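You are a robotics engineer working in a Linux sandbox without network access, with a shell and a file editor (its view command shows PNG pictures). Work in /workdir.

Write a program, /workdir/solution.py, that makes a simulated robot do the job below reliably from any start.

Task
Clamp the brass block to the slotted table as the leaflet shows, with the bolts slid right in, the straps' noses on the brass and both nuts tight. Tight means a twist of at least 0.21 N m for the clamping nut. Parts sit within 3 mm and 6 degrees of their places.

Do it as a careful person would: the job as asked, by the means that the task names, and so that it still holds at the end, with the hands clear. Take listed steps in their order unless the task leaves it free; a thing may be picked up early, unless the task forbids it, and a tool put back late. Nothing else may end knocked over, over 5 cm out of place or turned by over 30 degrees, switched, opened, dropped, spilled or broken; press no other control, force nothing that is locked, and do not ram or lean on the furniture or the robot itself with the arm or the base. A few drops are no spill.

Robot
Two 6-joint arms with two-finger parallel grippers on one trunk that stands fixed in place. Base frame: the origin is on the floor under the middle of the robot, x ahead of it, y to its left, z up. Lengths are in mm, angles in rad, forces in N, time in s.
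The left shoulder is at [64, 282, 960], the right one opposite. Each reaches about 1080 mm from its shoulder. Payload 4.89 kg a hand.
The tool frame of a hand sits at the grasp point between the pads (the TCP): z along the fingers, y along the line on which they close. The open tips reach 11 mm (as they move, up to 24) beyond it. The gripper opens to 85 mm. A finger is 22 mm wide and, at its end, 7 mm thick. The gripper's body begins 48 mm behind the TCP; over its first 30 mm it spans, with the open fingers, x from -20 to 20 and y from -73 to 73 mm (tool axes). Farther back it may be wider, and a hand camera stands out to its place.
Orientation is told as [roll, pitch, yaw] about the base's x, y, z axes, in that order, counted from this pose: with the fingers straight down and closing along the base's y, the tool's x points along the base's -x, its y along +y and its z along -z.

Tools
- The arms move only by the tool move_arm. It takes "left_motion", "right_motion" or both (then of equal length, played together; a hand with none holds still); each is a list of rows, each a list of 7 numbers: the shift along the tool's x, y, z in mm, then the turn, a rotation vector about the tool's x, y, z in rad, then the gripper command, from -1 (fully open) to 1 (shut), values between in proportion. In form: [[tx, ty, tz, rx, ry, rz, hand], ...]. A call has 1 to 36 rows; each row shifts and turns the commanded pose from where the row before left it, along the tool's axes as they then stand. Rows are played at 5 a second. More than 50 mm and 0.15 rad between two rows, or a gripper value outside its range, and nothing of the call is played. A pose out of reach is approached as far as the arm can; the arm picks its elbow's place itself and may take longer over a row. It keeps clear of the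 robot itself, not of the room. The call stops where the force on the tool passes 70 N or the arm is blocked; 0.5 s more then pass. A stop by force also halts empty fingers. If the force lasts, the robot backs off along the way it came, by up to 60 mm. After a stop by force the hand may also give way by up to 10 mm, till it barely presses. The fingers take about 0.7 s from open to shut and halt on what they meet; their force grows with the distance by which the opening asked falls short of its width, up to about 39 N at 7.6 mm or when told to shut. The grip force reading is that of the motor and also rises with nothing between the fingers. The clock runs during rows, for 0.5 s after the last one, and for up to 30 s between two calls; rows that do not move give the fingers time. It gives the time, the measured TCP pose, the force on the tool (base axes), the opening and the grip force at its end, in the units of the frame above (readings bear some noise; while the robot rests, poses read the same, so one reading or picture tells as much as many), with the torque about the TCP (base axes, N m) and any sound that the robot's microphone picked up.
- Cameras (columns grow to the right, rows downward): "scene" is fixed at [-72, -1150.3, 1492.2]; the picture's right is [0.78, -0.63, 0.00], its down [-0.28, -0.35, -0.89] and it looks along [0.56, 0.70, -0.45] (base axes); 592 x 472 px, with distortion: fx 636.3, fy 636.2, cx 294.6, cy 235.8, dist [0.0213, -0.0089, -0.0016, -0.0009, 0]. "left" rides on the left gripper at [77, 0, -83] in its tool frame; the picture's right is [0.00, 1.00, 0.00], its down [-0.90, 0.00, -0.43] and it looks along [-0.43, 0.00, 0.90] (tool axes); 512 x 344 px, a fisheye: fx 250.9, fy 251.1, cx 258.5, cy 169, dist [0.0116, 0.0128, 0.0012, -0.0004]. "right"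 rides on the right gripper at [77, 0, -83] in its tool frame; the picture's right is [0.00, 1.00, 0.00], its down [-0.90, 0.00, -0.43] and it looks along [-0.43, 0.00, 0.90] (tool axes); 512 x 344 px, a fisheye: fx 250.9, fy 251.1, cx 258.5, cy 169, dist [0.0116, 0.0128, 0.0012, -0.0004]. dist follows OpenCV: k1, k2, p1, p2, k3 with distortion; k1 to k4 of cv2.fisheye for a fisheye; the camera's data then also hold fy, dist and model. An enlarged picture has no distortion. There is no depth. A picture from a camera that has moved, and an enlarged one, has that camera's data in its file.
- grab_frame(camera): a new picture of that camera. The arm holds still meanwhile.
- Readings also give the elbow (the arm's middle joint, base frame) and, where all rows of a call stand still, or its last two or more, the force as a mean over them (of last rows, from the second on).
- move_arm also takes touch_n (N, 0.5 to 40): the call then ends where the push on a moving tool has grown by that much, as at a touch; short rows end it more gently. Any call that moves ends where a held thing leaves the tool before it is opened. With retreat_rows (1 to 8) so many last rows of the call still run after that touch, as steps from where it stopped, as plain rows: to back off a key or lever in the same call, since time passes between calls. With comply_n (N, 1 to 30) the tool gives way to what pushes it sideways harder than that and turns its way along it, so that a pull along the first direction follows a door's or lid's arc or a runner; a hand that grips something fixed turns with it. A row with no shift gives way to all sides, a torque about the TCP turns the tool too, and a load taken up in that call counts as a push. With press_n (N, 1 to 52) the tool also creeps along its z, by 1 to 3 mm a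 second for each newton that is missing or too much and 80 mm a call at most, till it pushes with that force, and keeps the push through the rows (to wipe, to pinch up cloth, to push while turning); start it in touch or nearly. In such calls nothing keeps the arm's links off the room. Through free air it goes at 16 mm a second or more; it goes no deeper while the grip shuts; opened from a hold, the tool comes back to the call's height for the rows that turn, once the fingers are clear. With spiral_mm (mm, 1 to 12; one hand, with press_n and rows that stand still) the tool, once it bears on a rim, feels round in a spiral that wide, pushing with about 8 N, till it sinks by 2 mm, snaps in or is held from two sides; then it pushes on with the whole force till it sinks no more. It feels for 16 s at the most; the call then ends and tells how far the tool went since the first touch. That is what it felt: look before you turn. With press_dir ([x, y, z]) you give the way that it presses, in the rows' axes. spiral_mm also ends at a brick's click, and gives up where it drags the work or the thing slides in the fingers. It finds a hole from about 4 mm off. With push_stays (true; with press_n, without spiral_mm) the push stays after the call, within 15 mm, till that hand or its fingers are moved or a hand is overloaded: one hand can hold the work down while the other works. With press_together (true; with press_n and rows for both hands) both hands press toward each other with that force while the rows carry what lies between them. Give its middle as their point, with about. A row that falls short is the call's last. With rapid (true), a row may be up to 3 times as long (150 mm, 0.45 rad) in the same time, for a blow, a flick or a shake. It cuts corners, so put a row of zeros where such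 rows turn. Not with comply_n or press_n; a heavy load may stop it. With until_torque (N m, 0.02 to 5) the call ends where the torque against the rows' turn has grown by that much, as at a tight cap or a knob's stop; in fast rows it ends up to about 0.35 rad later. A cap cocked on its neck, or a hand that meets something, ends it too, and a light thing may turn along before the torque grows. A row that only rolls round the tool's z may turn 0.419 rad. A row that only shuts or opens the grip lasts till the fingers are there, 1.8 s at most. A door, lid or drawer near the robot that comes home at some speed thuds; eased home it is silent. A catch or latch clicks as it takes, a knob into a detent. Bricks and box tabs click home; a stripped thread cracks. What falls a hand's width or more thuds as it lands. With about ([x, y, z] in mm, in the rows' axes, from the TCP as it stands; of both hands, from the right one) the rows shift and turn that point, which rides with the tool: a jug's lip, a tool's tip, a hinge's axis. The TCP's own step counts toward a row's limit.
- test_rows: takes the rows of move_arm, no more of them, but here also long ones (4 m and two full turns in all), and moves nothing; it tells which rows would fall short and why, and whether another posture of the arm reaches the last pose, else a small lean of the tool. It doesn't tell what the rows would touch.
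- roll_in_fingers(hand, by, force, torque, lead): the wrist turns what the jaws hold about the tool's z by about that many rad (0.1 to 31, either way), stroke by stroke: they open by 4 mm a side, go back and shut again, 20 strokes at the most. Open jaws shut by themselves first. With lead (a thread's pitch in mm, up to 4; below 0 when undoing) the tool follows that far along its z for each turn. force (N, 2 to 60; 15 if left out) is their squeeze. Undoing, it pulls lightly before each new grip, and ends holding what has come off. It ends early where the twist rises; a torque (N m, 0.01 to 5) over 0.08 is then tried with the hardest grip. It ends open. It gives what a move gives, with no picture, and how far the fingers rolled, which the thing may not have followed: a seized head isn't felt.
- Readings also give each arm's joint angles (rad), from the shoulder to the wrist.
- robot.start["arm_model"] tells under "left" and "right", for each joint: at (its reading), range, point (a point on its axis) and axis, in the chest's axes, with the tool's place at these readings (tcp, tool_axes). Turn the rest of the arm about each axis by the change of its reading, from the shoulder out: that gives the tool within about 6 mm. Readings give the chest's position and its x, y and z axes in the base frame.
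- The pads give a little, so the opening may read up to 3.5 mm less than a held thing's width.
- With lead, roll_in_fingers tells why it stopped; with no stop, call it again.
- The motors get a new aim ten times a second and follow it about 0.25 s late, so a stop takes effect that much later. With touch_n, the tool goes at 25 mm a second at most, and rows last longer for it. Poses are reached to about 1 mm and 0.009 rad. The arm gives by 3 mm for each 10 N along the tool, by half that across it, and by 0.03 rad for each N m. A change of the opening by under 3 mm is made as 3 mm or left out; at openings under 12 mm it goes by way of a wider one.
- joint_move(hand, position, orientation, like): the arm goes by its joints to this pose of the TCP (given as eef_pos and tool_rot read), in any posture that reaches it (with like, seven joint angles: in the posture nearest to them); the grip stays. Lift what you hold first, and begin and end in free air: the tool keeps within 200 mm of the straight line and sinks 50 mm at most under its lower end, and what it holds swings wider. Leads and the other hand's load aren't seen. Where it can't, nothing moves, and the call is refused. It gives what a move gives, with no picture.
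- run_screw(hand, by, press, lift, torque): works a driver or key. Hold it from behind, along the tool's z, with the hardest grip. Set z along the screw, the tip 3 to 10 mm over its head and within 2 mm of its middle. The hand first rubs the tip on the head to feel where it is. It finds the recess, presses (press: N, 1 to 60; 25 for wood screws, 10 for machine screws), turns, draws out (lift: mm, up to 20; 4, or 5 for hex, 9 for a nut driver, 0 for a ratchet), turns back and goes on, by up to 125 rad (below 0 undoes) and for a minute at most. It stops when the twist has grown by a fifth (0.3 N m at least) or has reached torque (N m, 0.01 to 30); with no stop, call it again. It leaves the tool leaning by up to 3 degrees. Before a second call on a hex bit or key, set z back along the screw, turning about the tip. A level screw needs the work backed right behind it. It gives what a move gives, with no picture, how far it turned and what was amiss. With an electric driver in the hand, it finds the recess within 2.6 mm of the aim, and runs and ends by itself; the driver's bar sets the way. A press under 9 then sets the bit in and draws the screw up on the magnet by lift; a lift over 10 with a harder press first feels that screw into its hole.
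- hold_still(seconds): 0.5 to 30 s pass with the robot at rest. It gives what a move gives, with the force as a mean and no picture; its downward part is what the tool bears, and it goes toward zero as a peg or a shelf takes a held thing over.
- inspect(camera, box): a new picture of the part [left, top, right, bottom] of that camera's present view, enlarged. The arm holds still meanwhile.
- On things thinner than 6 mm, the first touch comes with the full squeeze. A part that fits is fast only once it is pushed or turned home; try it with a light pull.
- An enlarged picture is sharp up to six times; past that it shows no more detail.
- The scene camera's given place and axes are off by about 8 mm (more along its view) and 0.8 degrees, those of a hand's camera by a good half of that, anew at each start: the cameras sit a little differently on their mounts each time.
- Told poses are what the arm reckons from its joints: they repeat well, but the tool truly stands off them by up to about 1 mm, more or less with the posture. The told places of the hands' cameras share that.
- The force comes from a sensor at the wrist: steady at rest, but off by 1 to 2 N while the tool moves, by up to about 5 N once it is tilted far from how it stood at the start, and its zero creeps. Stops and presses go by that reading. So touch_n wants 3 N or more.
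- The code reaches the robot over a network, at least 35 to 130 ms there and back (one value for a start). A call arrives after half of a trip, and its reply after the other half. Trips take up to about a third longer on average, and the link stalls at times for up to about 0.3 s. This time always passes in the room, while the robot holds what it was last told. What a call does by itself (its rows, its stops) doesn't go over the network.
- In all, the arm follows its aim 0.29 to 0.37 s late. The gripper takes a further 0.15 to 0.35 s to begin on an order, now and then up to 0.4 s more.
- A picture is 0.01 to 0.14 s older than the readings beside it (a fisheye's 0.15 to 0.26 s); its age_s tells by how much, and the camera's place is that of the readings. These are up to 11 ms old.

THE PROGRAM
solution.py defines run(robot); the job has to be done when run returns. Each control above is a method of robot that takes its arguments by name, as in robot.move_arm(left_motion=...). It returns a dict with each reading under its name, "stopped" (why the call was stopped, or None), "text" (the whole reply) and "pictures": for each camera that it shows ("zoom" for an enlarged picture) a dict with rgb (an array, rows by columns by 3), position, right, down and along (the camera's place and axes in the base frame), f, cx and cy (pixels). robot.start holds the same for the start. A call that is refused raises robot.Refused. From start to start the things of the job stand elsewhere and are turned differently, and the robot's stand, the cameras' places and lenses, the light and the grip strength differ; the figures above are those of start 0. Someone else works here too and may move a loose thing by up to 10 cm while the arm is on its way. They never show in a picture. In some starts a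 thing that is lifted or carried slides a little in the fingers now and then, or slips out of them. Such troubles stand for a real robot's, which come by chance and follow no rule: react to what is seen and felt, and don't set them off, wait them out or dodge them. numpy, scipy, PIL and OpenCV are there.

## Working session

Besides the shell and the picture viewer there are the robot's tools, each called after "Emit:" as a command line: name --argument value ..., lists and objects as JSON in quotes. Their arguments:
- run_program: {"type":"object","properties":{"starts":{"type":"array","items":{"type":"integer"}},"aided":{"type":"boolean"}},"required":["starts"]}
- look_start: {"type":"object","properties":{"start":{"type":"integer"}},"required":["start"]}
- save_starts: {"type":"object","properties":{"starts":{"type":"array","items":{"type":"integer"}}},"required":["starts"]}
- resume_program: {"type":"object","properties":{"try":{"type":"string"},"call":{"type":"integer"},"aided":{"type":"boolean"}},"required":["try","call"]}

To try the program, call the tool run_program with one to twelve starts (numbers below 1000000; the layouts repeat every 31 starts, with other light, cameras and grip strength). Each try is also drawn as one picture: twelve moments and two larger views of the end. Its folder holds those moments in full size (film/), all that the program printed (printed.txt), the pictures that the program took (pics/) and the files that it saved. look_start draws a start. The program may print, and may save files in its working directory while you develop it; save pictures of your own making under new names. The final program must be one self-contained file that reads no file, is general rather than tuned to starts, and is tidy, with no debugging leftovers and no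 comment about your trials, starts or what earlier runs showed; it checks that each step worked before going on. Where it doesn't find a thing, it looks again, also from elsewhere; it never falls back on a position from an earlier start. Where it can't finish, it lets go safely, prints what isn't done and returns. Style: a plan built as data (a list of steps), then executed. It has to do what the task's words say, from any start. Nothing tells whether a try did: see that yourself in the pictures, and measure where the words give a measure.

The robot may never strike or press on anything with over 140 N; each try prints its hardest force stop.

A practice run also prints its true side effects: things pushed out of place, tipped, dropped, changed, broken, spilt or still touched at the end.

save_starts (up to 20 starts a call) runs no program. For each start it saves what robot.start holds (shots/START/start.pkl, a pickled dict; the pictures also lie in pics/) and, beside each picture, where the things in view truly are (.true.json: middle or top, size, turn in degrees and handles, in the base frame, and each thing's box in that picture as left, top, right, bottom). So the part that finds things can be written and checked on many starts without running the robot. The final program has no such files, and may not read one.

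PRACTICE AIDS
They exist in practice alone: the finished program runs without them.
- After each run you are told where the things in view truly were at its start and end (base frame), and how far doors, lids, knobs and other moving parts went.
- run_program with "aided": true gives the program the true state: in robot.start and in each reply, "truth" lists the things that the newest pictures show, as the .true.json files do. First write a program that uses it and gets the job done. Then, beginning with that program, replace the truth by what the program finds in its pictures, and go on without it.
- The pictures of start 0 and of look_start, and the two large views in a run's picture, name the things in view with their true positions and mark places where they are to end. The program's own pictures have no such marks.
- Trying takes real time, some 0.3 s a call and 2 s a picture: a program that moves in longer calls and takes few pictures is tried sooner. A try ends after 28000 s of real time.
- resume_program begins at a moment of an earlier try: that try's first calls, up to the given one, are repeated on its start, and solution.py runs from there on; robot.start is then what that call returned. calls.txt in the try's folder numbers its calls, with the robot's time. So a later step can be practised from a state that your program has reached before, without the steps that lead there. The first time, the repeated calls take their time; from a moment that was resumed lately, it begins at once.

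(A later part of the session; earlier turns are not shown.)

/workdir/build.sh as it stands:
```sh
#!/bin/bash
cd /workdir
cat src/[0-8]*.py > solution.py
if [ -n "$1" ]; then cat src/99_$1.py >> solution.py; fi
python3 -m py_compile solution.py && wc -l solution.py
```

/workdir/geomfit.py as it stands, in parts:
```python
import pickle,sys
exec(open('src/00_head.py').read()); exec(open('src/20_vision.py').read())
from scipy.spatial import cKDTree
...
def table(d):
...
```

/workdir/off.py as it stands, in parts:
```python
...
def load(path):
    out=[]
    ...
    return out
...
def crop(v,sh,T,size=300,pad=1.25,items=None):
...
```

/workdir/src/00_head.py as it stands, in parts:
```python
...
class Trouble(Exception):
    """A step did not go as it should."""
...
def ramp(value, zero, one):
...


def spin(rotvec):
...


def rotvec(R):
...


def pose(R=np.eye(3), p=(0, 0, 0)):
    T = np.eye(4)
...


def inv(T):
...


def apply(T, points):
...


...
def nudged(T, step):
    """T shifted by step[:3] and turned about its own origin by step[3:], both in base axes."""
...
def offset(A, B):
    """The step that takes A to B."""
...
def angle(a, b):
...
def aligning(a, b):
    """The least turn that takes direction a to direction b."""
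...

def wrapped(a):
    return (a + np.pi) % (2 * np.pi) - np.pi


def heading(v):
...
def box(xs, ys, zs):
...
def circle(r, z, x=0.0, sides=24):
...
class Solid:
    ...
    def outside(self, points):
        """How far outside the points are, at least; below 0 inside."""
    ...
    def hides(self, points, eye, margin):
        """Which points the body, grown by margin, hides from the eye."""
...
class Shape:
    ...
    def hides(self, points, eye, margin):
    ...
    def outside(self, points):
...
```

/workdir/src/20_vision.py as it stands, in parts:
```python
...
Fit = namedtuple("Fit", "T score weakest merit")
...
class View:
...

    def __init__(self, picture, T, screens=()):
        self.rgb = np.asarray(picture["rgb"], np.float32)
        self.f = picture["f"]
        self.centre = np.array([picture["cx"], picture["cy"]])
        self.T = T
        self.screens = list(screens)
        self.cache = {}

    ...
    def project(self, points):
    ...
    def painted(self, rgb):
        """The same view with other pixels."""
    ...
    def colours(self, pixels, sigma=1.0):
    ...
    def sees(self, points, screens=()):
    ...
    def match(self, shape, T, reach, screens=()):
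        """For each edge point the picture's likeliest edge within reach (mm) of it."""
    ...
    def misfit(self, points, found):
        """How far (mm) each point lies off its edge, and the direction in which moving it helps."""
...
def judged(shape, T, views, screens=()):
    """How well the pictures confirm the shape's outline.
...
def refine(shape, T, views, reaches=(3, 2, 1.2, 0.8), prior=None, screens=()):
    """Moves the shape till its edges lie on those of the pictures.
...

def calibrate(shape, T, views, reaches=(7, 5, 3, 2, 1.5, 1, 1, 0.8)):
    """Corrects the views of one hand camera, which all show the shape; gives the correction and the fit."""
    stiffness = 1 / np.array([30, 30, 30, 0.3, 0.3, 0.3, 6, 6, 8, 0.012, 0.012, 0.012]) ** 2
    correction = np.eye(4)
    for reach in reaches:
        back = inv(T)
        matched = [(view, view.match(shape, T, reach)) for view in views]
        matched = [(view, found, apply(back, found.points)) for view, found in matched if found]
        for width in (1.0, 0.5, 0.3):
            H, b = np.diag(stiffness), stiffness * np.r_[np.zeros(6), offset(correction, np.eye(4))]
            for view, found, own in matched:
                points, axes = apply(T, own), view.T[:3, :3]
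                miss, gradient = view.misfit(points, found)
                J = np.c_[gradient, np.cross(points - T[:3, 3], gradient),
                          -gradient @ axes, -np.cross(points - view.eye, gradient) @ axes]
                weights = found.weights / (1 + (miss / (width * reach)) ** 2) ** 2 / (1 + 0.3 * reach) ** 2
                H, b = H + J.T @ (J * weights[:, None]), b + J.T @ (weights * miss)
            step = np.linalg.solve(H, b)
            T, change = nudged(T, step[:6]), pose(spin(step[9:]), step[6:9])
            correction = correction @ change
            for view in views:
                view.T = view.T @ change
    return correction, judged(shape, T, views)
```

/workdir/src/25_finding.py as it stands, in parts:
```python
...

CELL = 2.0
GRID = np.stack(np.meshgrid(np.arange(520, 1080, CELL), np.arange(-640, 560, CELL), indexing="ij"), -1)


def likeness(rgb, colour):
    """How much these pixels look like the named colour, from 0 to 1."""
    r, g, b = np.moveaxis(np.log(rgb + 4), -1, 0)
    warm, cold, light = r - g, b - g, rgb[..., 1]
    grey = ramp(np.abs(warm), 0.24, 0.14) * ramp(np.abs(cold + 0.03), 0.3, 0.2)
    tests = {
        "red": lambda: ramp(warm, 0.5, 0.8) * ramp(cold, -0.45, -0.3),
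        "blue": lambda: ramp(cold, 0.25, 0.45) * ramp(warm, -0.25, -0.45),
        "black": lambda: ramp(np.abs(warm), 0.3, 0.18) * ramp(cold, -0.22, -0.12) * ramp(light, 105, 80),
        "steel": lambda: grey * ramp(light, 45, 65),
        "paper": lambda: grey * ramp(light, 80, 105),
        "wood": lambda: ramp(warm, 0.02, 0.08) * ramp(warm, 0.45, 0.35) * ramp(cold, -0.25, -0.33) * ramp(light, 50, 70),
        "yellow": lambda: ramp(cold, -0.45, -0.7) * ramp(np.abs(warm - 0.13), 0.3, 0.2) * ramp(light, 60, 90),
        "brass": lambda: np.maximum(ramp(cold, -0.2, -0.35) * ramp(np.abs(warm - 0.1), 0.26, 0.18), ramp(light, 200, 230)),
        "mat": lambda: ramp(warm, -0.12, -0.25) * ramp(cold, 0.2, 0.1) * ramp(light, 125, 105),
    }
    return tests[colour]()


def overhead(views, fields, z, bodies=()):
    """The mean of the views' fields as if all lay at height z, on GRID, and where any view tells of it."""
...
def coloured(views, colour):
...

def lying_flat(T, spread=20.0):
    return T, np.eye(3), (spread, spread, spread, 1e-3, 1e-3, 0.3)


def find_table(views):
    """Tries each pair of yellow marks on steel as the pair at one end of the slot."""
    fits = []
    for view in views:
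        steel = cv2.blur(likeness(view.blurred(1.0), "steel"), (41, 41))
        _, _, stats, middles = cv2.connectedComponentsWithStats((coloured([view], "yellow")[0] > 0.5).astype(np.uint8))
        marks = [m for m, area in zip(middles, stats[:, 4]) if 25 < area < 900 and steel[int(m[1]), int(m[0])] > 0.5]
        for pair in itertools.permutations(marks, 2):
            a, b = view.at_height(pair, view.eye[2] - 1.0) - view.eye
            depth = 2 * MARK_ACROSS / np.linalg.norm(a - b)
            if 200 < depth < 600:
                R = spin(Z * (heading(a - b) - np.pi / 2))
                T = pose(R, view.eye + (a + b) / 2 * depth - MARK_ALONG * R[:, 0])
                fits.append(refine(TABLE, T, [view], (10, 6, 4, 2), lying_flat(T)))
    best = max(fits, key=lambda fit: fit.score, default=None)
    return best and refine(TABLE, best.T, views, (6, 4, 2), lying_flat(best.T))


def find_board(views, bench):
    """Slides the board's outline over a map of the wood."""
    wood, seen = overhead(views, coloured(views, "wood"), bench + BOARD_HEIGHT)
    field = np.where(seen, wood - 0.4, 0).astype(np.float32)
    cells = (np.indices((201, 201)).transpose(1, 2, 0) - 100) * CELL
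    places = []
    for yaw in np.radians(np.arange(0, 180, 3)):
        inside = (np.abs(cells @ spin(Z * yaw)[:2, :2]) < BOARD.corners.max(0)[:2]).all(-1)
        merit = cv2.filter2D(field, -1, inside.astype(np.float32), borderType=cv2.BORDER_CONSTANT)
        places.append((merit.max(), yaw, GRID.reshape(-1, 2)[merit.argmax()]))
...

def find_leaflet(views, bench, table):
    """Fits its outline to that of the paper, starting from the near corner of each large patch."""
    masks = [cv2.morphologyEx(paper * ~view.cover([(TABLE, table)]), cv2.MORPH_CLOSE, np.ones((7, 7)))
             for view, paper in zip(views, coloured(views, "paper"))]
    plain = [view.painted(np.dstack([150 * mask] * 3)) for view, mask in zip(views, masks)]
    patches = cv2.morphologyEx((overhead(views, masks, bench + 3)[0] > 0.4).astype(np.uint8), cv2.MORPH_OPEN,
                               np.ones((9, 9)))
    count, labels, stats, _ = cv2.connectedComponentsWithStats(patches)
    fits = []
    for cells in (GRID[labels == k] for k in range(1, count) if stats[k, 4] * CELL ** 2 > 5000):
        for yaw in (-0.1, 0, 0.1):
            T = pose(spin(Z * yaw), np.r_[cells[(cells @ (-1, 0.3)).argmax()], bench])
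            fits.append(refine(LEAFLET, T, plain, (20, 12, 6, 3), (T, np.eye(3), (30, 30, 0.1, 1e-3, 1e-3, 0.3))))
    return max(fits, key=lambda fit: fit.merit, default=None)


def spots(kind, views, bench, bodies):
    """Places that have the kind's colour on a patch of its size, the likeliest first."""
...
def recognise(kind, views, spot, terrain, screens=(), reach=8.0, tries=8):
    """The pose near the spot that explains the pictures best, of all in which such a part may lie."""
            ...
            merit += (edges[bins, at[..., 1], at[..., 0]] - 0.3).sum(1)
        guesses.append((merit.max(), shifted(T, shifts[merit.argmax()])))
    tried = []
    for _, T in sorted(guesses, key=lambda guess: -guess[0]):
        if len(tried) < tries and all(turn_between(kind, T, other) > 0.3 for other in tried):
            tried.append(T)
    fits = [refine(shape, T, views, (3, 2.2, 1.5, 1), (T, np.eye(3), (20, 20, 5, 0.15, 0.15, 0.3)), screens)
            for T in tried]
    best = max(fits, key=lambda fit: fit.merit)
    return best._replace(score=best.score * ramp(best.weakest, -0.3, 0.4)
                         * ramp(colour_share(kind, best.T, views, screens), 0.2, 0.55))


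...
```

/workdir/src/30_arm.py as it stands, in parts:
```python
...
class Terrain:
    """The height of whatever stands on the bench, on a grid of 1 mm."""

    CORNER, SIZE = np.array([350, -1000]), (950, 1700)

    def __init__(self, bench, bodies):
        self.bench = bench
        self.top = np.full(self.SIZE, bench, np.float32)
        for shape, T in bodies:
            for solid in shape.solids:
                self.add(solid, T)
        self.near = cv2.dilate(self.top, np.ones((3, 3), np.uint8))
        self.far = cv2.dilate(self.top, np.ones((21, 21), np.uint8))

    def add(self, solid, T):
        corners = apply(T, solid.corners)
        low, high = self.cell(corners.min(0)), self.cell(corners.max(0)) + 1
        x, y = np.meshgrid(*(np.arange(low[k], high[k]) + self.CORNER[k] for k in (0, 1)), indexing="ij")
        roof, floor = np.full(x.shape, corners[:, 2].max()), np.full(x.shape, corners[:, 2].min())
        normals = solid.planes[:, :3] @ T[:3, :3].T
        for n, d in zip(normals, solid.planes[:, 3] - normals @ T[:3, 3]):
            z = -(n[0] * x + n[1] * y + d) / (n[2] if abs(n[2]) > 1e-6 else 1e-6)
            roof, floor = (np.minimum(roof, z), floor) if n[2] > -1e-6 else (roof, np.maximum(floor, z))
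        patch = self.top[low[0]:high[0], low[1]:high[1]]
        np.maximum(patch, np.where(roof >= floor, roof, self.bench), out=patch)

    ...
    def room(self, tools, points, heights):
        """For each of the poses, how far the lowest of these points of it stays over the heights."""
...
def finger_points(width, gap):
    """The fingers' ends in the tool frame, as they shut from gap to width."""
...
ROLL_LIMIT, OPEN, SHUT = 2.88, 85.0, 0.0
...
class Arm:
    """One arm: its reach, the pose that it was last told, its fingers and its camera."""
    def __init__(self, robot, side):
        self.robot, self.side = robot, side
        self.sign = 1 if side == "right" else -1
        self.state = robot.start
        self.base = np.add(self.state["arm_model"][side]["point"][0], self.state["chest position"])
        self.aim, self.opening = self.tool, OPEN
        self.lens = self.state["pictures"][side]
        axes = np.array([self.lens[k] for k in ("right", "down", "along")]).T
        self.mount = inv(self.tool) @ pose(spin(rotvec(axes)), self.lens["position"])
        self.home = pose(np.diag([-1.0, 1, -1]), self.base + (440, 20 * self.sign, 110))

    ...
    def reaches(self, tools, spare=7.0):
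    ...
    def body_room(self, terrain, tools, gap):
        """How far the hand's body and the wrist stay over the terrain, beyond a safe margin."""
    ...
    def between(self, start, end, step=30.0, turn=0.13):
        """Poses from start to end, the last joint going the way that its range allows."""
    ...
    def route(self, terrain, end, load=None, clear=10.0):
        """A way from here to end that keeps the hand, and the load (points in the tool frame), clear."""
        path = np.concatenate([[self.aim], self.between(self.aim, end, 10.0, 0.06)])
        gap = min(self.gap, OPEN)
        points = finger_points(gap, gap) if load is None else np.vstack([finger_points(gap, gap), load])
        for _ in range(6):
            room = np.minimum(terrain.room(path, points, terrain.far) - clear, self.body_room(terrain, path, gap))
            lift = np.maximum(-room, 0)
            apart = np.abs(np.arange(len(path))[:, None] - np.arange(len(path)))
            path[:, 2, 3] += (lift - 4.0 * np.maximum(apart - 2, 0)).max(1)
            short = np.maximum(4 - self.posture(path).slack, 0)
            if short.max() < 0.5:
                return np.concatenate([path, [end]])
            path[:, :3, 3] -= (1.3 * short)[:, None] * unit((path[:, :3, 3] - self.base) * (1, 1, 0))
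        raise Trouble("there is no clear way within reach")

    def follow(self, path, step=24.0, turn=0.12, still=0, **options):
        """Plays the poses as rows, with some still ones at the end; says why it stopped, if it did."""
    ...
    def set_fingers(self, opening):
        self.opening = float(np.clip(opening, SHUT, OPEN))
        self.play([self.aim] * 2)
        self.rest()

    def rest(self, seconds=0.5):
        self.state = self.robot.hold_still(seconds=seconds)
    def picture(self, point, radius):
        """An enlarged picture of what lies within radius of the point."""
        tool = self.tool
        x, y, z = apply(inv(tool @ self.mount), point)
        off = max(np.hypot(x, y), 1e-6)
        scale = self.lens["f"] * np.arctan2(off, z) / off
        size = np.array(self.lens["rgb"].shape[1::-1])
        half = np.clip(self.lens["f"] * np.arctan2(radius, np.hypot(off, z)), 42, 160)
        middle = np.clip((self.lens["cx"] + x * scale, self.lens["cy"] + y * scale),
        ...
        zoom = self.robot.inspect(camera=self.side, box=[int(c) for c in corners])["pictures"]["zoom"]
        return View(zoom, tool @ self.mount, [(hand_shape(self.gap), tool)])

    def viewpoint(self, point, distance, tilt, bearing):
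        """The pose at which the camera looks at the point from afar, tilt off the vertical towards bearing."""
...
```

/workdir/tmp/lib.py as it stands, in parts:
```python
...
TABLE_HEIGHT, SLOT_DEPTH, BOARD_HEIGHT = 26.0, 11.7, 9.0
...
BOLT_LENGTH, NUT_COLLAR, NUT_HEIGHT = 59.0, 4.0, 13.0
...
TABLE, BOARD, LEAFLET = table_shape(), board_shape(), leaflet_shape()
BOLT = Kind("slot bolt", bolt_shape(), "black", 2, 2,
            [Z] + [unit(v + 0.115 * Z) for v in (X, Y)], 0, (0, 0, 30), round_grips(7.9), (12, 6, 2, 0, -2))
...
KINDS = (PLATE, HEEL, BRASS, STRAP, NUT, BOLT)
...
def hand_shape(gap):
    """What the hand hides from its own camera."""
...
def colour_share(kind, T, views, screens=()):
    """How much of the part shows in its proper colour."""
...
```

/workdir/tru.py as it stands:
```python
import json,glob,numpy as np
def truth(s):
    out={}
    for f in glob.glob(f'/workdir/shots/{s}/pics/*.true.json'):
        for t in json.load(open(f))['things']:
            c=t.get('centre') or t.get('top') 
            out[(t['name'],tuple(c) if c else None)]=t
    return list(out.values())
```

```bash
cd /workdir && python3 - <<'E'
s=open('src/20_vision.py').read()
a=s.index('def calibrate')
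s=s[:a]+'''def lying_flat(T, spread=20.0):
    return T, np.eye(3), (spread, spread, spread, 1e-3, 1e-3, 0.3)


def calibrate(shape, T, views, screens=()):
    """Corrects the views of one hand camera, which all show the shape; gives the correction and the fit."""
    stiffness = 1 / np.array([30, 30, 30, 0.005, 0.005, 0.3, 6, 6, 8, 0.012, 0.012, 0.012]) ** 2
    correction = np.eye(4)
    poses = [refine(shape, T, [view], (12, 8, 5, 3), lying_flat(T), screens).T for view in views]
    for reach, widths in [(2, (20, 8, 3, 1)), (3, (2, 1))] + [(r, (r, r / 2, r / 3)) for r in (2, 1.4, 1, 0.8)]:
        matched = [(view, view.match(shape, P, reach, screens), inv(P)) for view, P in zip(views, poses)]
        matched = [(view, found, apply(back, found.points)) for view, found, back in matched if found]
        for width in widths:
            H, b = np.diag(stiffness), stiffness * np.r_[np.zeros(6), offset(correction, np.eye(4))]
            for view, found, own in matched:
                points, axes = apply(T, own), view.T[:3, :3]
                miss, gradient = view.misfit(points, found)
                J = np.c_[gradient, np.cross(points - T[:3, 3], gradient),
                          -gradient @ axes, -np.cross(points - view.eye, gradient) @ axes]
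                weights = found.weights / (1 + (miss / width) ** 2) ** 2
                H, b = H + J.T @ (J * weights[:, None]), b + J.T @ (weights * miss)
            step = np.linalg.solve(H, b)
            T, change = nudged(T, step[:6]), pose(spin(step[9:]), step[6:9])
            correction = correction @ change
            for view in views:
                view.T = view.T @ change
        poses = [T] * len(views)
    return correction, judged(shape, T, views, screens)


'''
s=s.replace('''    def __init__(self, picture, T, screens=()):
        self.rgb = np.asarray(picture["rgb"], np.float32)''','''    def __init__(self, picture, T, screens=(), gains=1.0):
        self.rgb = np.asarray(picture["rgb"] * gains, np.float32)''')
open('src/20_vision.py','w').write(s)

s=open('src/25_finding.py').read()
s=s.replace('''def lying_flat(T, spread=20.0):
    return T, np.eye(3), (spread, spread, spread, 1e-3, 1e-3, 0.3)


''','')
s=s.replace('''CELL = 2.0
GRID = np.stack(np.meshgrid(np.arange(520, 1080, CELL), np.arange(-640, 560, CELL), indexing="ij"), -1)
''','''AREA_CORNER, AREA_SIZE, CELL = np.array([500, -700]), (600, 1260), 2.0
GRID = AREA_CORNER + CELL * np.indices((AREA_SIZE[0] // 2, AREA_SIZE[1] // 2)).transpose(1, 2, 0)
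WOOD = np.array([172.0, 140.0, 88.0])
''')
s=s.replace('''        "brass": lambda: np.maximum(ramp(cold, -0.2, -0.35) * ramp(np.abs(warm - 0.1), 0.26, 0.18), ramp(light, 200, 230)),
''','''        "brass": lambda: np.maximum(ramp(warm + cold, -0.3, -0.4) * ramp(np.abs(warm - 0.1), 0.2, 0.12)
                                    * ramp(light, 45, 65), ramp(light, 190, 215)),
''')
s=s.replace('''def find_leaflet''','''def wood_gains(views, board):
    """What the camera's colours must be multiplied by to show the board as WOOD."""
    points = apply(board, box(np.linspace(-160, 160, 20), np.linspace(-80, 80, 10), (0,)))
    seen = np.vstack([view.colours(view.project(points)[None])[0][view.sees(points)] for view in views])
    gains = WOOD / np.median(seen, axis=0)
    return gains / gains[1] ** 0.5


def find_leaflet''')
s=s.replace('''    best = max(fits, key=lambda fit: fit.merit)
''','''    best = max(fits, key=lambda fit: fit.merit - 0.1 * abs(fit.merit) * (fit.T[2, 2] < -0.5))
''')
open('src/25_finding.py','w').write(s)

s=open('src/30_arm.py').read()
s=s.replace('''    CORNER, SIZE = np.array([350, -1000]), (950, 1700)

    def __init__(self, bench, bodies):
        self.bench = bench
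        self.top = np.full(self.SIZE, bench, np.float32)
''','''    def __init__(self, bench, bodies, least=0.0):
        self.bench = bench
        self.top = np.zeros(AREA_SIZE, np.float32) + np.float32(bench + least)
''').replace("self.CORNER","AREA_CORNER").replace("self.SIZE","AREA_SIZE")
s=s.replace("        gap = min(self.gap, OPEN)\n","        gap = max(self.gap, self.opening)\n")
s=s.replace("        self.aim, self.opening = self.tool, OPEN\n","        self.aim, self.opening, self.gains = self.tool, OPEN, np.ones(3)\n")
s=s.replace("[(hand_shape(self.gap), tool)])","[(hand_shape(self.gap), tool)], self.gains)")
s=s.replace('''        tool = self.tool
        x, y, z =''','''        self.rest()
        tool = self.tool
        x, y, z =''')
open('src/30_arm.py','w').write(s)
E
cat > src/40_scene.py <<'E'
# ------------------------------------------------------------------ what stands where

CLUTTER_HEIGHT, STRAY, SURE = 12.0, 170.0, 0.45
# (distance, tilt, turn from the arm's own bearing) of the camera
CALIBRATING = ((300, 0.5, -1.4), (290, 0.8, -0.3), (280, 0.12, 0), (200, 0.5, 0.4), (300, 0.5, 1.4))
STUDYING = ((185, 0.52, -0.8), (185, 0.52, 0.8), (200, 0.15, 0), (200, 0.85, 0))


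class Part:
    """A part of the job. T is None while its place isn't known; seat names the step that it serves."""

    def __init__(self, kind):
        self.kind, self.T, self.seat = kind, None, None

    @property
    def middle(self):
        return apply(self.T, self.kind.shape.middle)


class Scene:
    """What stands where on the bench, as the hand cameras tell it."""

    def __init__(self, robot):
        self.arms = Arm(robot, "right"), Arm(robot, "left")
        self.table = self.board = self.leaflet = None
        self.bench = min(arm.tool[2, 3] for arm in self.arms) - 250
        self.parts = [Part(kind) for kind in KINDS for _ in range(kind.count)]
        self.clutter = np.zeros(AREA_SIZE, np.float32)
        self.bare = np.zeros(GRID.shape[:2], bool)

    def screens(self, *but):
        """The bodies that can hide something."""
        bodies = [(TABLE, self.table), (LEAFLET, self.leaflet)]
        bodies += [(part.kind.shape, part.T) for part in self.parts if part not in but]
        return [(shape, T) for shape, T in bodies if T is not None]

    def terrain(self, *but, least=0.0):
        board = [] if self.board is None else [(BOARD, self.board)]
        return Terrain(self.bench, self.screens(*but) + board, np.maximum(self.clutter, least))

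    def travel(self, arm, end, held=None, load=None):
        """Takes the hand to end, over all that stands there or might have been put there."""
        for other in self.arms:
            if other is not arm and other.distance(other.home) > 5:
                self.park(other)
        loose = [part for part in self.parts if part is not held and part.seat is None]
        tallest = max([BOLT_LENGTH if part.kind is BOLT else 30.0 for part in loose], default=0.0)
        path = arm.route(self.terrain(held, least=BOARD_HEIGHT + tallest), end, load)
        stopped = arm.follow(path, still=2)
        if stopped:
            raise Trouble(f"the {arm.side} arm was stopped on its way ({stopped})")

    def park(self, arm):
        arm.follow(arm.route(self.terrain(least=80.0), arm.home))

    def arm_for(self, point):
        """The right arm, which works at the table, unless the point is much nearer to the left one."""
        right, left = (np.linalg.norm((point - arm.base)[:2]) for arm in self.arms)
        return self.arms[int(right > 930 and left < right)]

    def look(self, arm, point, radius, stances):
        """Pictures of the point, from as near to each stance as the arm can get."""
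        terrain, views = self.terrain(), []
        arm.opening = OPEN
        for stance in stances:
            changes = box((-20, 0, 30, 70, 130), (-0.2, 0, 0.15, 0.3, 0.5), np.arange(-6, 7) * 0.25)
            changes = changes[np.argsort(np.linalg.norm(changes / (110, 0.45, 1), axis=1))]
            tools = np.array([arm.viewpoint(point, distance, tilt, turn + heading(point - arm.base))
                              for distance, tilt, turn in stance + changes])
            clear = np.minimum(arm.body_room(terrain, tools, OPEN),
                               terrain.room(tools, finger_points(OPEN, OPEN), terrain.far) - 12) > 0
            for tool in tools[clear & arm.reaches(tools, 20)]:
                eye = (tool @ arm.mount)[:3, 3]
                around = apply(inv(self.leaflet), point + circle(20, 0, sides=6))
                if not LEAFLET.hides(around, apply(inv(self.leaflet), eye), 2.0).any():
                    self.travel(arm, tool)
                    views.append(arm.picture(point, radius))
                    break
        return views

    def sweep(self, arm, ahead, sides):
        """Pictures from high up, where the hand is clear of all on the bench."""
        views = []
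        for side in sides:
            tool = pose(spin(-0.12 * Y) @ arm.home[:3, :3], (ahead, side, arm.home[2, 3] + 30))
            for other in self.arms:
                if other is not arm:
                    other.follow(other.between(other.aim, other.home))
            arm.follow(arm.between(arm.aim, tool), still=2)
            views.append(arm.picture(apply(tool @ arm.mount, (0, -50, 400)), 240))
        return views

    def search(self, name, arm, sides, finder):
        """Sweeps, from further places too, till the finder is sure; gives the pose and the views."""
        views = []
        for ahead, aside in ((700, 0), (620, -80), (740, 80)):
            views += self.sweep(arm, ahead, np.add(sides, aside))
            fit = finder(views)
            if fit and fit.score > SURE:
                return fit.T, views
        raise Trouble(f"the {name} is not to be seen")

    def settle_camera(self, arm, shape, T, radius, earlier):
        """Finds how the camera truly sits on the hand, from all round a known body; gives that body's pose."""
        views = self.look(arm, T[:3, 3], radius, CALIBRATING)
        correction, fit = calibrate(shape, T, views + earlier, [(LEAFLET, self.leaflet)])
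        if fit.score < SURE:
            raise Trouble(f"the {arm.side} camera's pictures do not agree")
        arm.mount = arm.mount @ correction
        return aligned(fit.T, Z, Z), views + earlier

    def survey(self):
        """Finds the table, the leaflet, the board and the parts."""
        right, left = self.arms
        self.table, views = self.search("slotted table", right, (-60, -220, -380), find_table)
        self.bench = self.table[2, 3] - TABLE_HEIGHT
        self.leaflet, more = self.search("leaflet", right, (self.table[1, 3] - 200,),
                                         lambda more: find_leaflet(views + more, self.bench, self.table))
        self.table, near = self.settle_camera(right, TABLE, self.table, 170, views + more)
        self.bench = self.table[2, 3] - TABLE_HEIGHT
        self.leaflet = (find_leaflet(views + more, self.bench, self.table) or Fit(self.leaflet, 0, 0, 0)).T
        self.park(right)
        self.board, views = self.search("board", left, (300, 160, 20), lambda views: find_board(views, self.bench))
        self.board, far = self.settle_camera(left, BOARD, self.board, 230, views)
        self.board[2, 3] = self.bench + BOARD_HEIGHT
        near += self.look(right, apply(self.board, (0, 0, 0)) * 0.6 + self.table[:3, 3] * 0.4, 230, [(380, 0.55, 0)])
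        for arm, views in ((right, near), (left, far)):
            arm.gains = wood_gains(views, self.board)
            views[:] = [view.painted(view.rgb * arm.gains) for view in views]
        self.find_parts(near + far)
        self.map_bench(near + far)

    def find_parts(self, views):
        """Looks in the views for the parts whose place isn't known."""
        terrain = self.terrain(*[part for part in self.parts if part.seat is None])
        for kind in KINDS:
            missing = [part for part in self.parts if part.kind is kind and part.T is None]
            if not missing:
                continue
            screens = self.screens()
            places = [spot for spot in spots(kind, views, self.bench, screens[1:]) if self.within_range(spot)]
            fits = [recognise(kind, views, spot, terrain, screens) for spot in places[:14]]
            for fit in sorted(filter(None, fits), key=lambda fit: -fit.score):
                middle = apply(fit.T, kind.shape.middle)
                taken = [part for part in self.parts if part.T is not None
                         and part.kind.shape.outside(apply(inv(part.T), middle)) < 3]
                if missing and fit.score > 0.4 and not taken:
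                    missing.pop().T = fit.T

    def within_range(self, point):
        return min(shape.outside(apply(inv(T), point)) for shape, T in ((BOARD, self.board), (TABLE, self.table))) < STRAY

    def map_bench(self, views):
        """Notes where the bench is bare, and where other things lie on it."""
        mat, seen = overhead(views, coloured(views, "mat"), self.bench + 2, self.screens() + [(BOARD, self.board)])
        other = cv2.morphologyEx((seen & (mat < 0.35)).astype(np.uint8), cv2.MORPH_OPEN, np.ones((3, 3)))
        on_board = BOARD.solids[0].outside(apply(inv(self.board), np.dstack([GRID, mat * 0 + self.bench + 4]))) < 3
        self.clutter = CLUTTER_HEIGHT * np.kron(other & ~on_board, np.ones((2, 2), np.float32))
        self.bare = on_board | (seen & (other == 0))

    def find_again(self):
        """Checks the loose parts in new pictures, from further sides while any of them is missing."""
        loose = [part for part in self.parts if part.seat is None]
        middles = [apply(self.board, (x, 0, 0)) for x in (-110, 110)] + [self.table[:3, 3]]
        for stances in (((340, 0.5, -0.4), (340, 0.5, 0.4)), ((280, 0.2, 0), (280, 0.6, -1.2), (280, 0.6, 1.2))):
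            views = [view for middle in sorted(middles, key=lambda point: -point[1])
                     for view in self.look(self.arm_for(middle), middle, 260, stances)]
            self.table = aligned(refine(TABLE, self.table, views, (6, 3, 2, 1), lying_flat(self.table),
                                        self.screens()[1:]).T, Z, Z)
            for part in loose:
                part.T = None
            self.find_parts(views)
            if all(part.T is not None for part in loose):
                return

    def study(self, part):
        """Measures a loose part from near by."""
        kind, spot = part.kind, apply(part.T, part.kind.shape.solids[0].middle)
        arm, views = self.arm_for(spot), []
        terrain, screens = self.terrain(part), self.screens(part)
        for stances in (STUDYING[:2], STUDYING[2:]):
            views += self.look(arm, part.middle, kind.shape.radius + 22, stances)
            fit = recognise(kind, views, spot, terrain, screens)
            if fit and fit.score > SURE and (fit.T[2, 2] > 0.97 or len(views) > 2):
                T = refine(kind.shape, fit.T, views, (1, 0.7, 0.5), screens=screens).T
                part.T = aligned(T, Z, Z) if angle(T[:3, 2], Z) < 0.04 else T
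                return
        part.T = None
        raise Trouble(f"the {kind.name} is not where it was")


E
python3 - <<'E'
s=open('/workdir/src/00_head.py').read()
s=s.replace('''def wrapped(a):
    return (a + np.pi) % (2 * np.pi) - np.pi
''','''def aligned(T, own, direction):
    """T, turned as little as brings its own axis into that direction."""
    return pose(aligning(T[:3, :3] @ own, direction) @ T[:3, :3], T[:3, 3])
''')
open('/workdir/src/00_head.py','w').write(s)
E
cat > src/99_s2.py <<'E'
import pickle,time
np.set_printoptions(precision=2,suppress=True,linewidth=200)
LOG=[]
_pic=Arm.picture
def picture(self,point,radius):
    v=_pic(self,point,radius); v.side=self.side; v.tool=self.tool; v.gap=self.gap; v.raw=np.clip(v.rgb/self.gains,0,255).round().astype(np.uint8); LOG.append(v); return v
Arm.picture=picture
def dump(sc):
    pickle.dump([(v.side,v.raw,v.f,v.centre,v.T,v.tool,v.gap) for v in LOG],open('log.pkl','wb'))
    pickle.dump(dict(table=sc.table,board=sc.board,leaflet=sc.leaflet,bench=sc.bench,parts=[(p.kind.name,p.T) for p in sc.parts],clutter=sc.clutter>0,bare=sc.bare,mounts=[a.mount for a in sc.arms],gains=[a.gains for a in sc.arms]),open('scene.pkl','wb'))
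def run(robot):
    sc=Scene(robot); m0=[a.mount for a in sc.arms]
    try:
        sc.survey()
        print('table',sc.table[:3,3],'board',sc.board[:3,3],'leaf',sc.leaflet[:3,3],len(LOG))
        for a,m in zip(sc.arms,m0): d=inv(m)@a.mount; print(d[:3,3],np.degrees(rotvec(d[:3,:3])),a.gains)
        for p in sc.parts:
            if p.T is None: print(p.kind.name,'missing'); continue
            a=p.middle; n=len(LOG)
            try: sc.study(p); print(p.kind.name[:5],n,len(LOG)-n,p.middle,p.middle-a,round(np.degrees(angle(p.T[:3,2],Z))))
            except Trouble as t: print(t)
    finally: dump(sc)
E
./build.sh s2
```

```text
1140 solution.py
```

Emit:
run_program --starts '[3]'

```text
start 3: the program ran to its end; ended at 312 s after 146 calls; force stops 0; side effects: none; picture: runs/008_start3/film.png
truly, at the start (base frame, mm): slotted table middle [916.0, -195.0, 797.0], turned -91.0 degrees; nest plate middle [966.0, 301.0, 796.0], turned -65.0 degrees; brass block middle [807.0, 318.0, 794.0], turned -96.0 degrees; slot bolt middle [883.0, 73.0, 818.0], turned -90.0 degrees; heel block middle [922.0, 93.0, 804.0], turned 77.0 degrees; strap clamp middle [848.0, 162.0, 794.0], turned 90.0 degrees; slot bolt middle [878.0, -26.0, 818.0], turned -10.0 degrees; heel block middle [975.0, -54.0, 790.0], turned -102.0 degrees; strap clamp middle [918.0, 153.0, 794.0], turned -90.0 degrees; clamping nut middle [837.0, 55.0, 795.0], turned 140.0 degrees; clamping nut middle [825.0, -20.0, 795.0], turned 170.0 degrees
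truly, at the end (base frame, mm): slotted table middle [916.0, -195.0, 797.0], turned -91.0 degrees; nest plate middle [966.0, 301.0, 796.0], turned -65.0 degrees; brass block middle [807.0, 318.0, 794.0], turned -96.0 degrees; slot bolt middle [883.0, 73.0, 818.0], turned -90.0 degrees; heel block middle [922.0, 93.0, 804.0], turned 77.0 degrees; strap clamp middle [848.0, 162.0, 794.0], turned 90.0 degrees; slot bolt middle [878.0, -26.0, 818.0], turned -10.0 degrees; heel block middle [975.0, -54.0, 790.0], turned -102.0 degrees; strap clamp middle [918.0, 153.0, 794.0], turned -90.0 degrees; clamping nut middle [837.0, 55.0, 795.0], turned 140.0 degrees; clamping nut middle [825.0, -20.0, 795.0], turned 170.0 degrees; clamp set board middle [883.0, 135.0, 787.0], turned -90.0 degrees; emery stick middle [1041.0, 45.0, 785.0], turned 85.0 degrees; hand file middle [1088.0, 36.0, 791.0], turned 94.0 degrees; centre punch middle [1134.0, 115.0, 783.0], turned -79.0 degrees; table clamp screw middle [1157.0, 50.0, 816.0], turned to 0.0 degrees (shut 0.0, open 360.0)
truly, parts that move: digital scale tare button slides from 0 (shut) to 2 (open) mm: -0 at the start, -0 to -0 on the way, -0 at the end; drill switch turns from 0 (shut) to 24 (open) degrees: 0 at the start, 0 to 0 on the way, 0 at the end; drill lever turns from 0 (shut) to 72 (open) degrees: -0 at the start, -0 to -0 on the way, -0 at the end; table clamp screw turns from 0 (shut) to 360 (open) degrees: 0 at the start, 0 to 0 on the way, 0 at the end
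table [ 916.6  -194.11  806.9 ] board [882.66 135.48 789.9 ] leaf [ 798.64 -358.1   780.92] 18
[-1.09 -2.29  3.04] [-0.14  0.28  0.2 ] [1.   0.96 0.93]
[ 3.38 -0.31 -2.81] [ 0.08  0.23 -0.07] [1.03 1.04 1.06]
nest  18 4 [965.63 301.09 797.72] [-0.09 -0.43  0.46] 0
heel  22 4 [976.23 -53.08 791.14] [ 0.57  0.41 -0.25] 90
heel  26 2 [921.95  93.22 804.65] [-0.15  0.07 -0.11] 8
brass 28 2 [806.64 318.09 795.  ] [ 0.57 -0.04 -0.12] 12
strap 30 2 [918.04 152.88 795.69] [0.14 0.06 0.57] 0
strap 32 2 [847.61 162.18 796.43] [-0.39  0.08  1.72] 0
clamp 34 2 [825.92 -19.89 796.55] [ 0.52  0.61 -1.1 ] 0
clamp 36 2 [837.21  55.1  797.36] [0.61 0.86 0.84] 0
the slot bolt is not where it was
slot  42 2 [882.9   73.34 820.25] [0.15 0.05 0.34] 0
```

```bash
cd /workdir && cat >> off.py <<'E'
def scene(run):
    d=pickle.load(open(run+'/scene.pkl','rb')); sc=Scene.__new__(Scene)
    sc.table,sc.board,sc.leaflet,sc.bench=d['table'],d['board'],d['leaflet'],d['bench']
    sc.parts=[]
    for n,T in d['parts']:
        p=Part(next(k for k in KINDS if k.name==n)); p.T=T; sc.parts.append(p)
    sc.clutter=d['clutter']*np.float32(CLUTTER_HEIGHT); sc.bare=d['bare']
    class R: start=pickle.load(open('/workdir/shots/0/start.pkl','rb'))
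    sc.arms=Arm(R,'right'),Arm(R,'left')
    for a,m in zip(sc.arms,d['mounts']): a.mount=m
    return sc
E
cat > t4.py <<'E'
from off import *
run='runs/008_start3'; V=load(run+'/log.pkl'); sc=scene(run)
ter=sc.terrain()
im=cv2.applyColorMap(np.clip((ter.top-sc.bench)*5,0,255).astype(np.uint8),cv2.COLORMAP_JET)[...,::-1]
im[~(np.kron(sc.bare,np.ones((2,2)))>0)]//=2
for n in (2,4):
    f=recognise(BOLT,V[38:38+n],np.array([878,-26,793.]),ter,sc.screens()); print(f.score,f.weakest,f.T[:3,3],colour_share(BOLT,f.T,V[38:42]))
ims=[crop(v,BOLT.shape,f.T,315,1.1) for v in V[38:42]]
cv2.imwrite('tmp/a.png',np.vstack([im[150:],np.hstack(ims)])[...,::-1])
E
python3 t4.py
```

```text
Traceback (most recent call last):
  File "/workdir/t4.py", line 7, in <module>
    f=recognise(BOLT,V[38:38+n],np.array([878,-26,793.]),ter,sc.screens()); print(f.score,f.weakest,f.T[:3,3],colour_share(BOLT,f.T,V[38:42]))
                                                                                  ^^^^^^^
AttributeError: 'NoneType' object has no attribute 'score'
```

View /workdir/tmp/a.png

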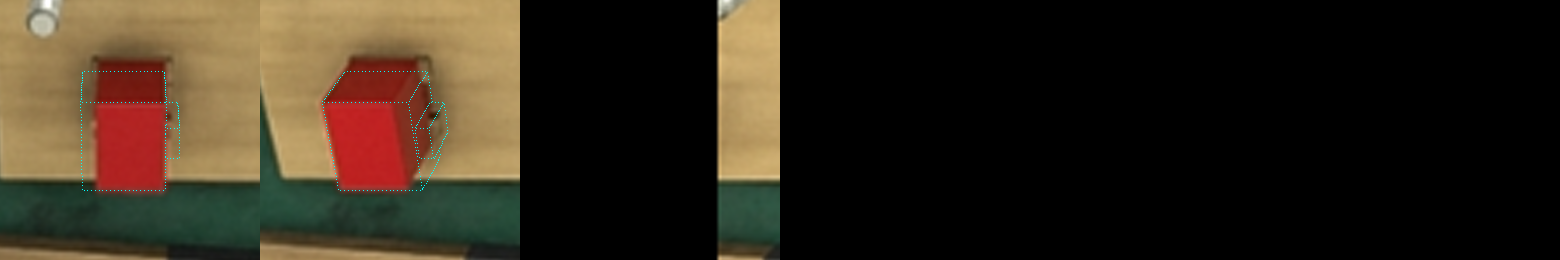

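```bash
cd /workdir && cat > t4.py <<'E'
from off import *
run='runs/008_start3'; V=load(run+'/log.pkl'); sc=scene(run)
ter=sc.terrain()
im=cv2.applyColorMap(np.clip((ter.top-sc.bench)*5,0,255).astype(np.uint8),cv2.COLORMAP_JET)[...,::-1]
im[~(np.kron(sc.bare,np.ones((2,2)))>0)]//=2
sc.parts[-1].T=None; ter=sc.terrain(*sc.parts); scr=sc.screens()
sp=[p for p in spots(BOLT,V[:18],sc.bench,scr[1:]) if sc.within_range(p)]
for p in sp[:20]:
    f=recognise(BOLT,V[:18],p,ter,scr)
    if f and f.score>.3: print(p,round(f.score,2),round(f.weakest,2),f.T[:3,3],f.T[2,2].round(2))
print(len(sp),[i for i,p in enumerate(sp) if np.hypot(p[0]-878,p[1]+26)<20])
ims=[cv2.resize(v.rgb.astype(np.uint8),(315,315)) for v in V[38:42]]
cv2.imwrite('tmp/a.png',np.vstack([im[150:],np.hstack(ims)])[...,::-1])
E
python3 t4.py
```

```text
[1060.   440.   794.9] 0.48 0.4 [1058.4   429.32  795.53] 0.0
[1072.   458.   794.9] 0.41 0.4 [1075.86  469.03  798.43] 0.1
[876.  -26.  794.9] 0.49 0.36 [879.28 -25.97 785.17] 1.0
[882.   74.  794.9] 0.65 0.5 [882.63  73.39 790.42] 1.0
[1098.   424.   794.9] 0.35 0.39 [1086.4   435.01  797.48] 0.12
35 [5]
```

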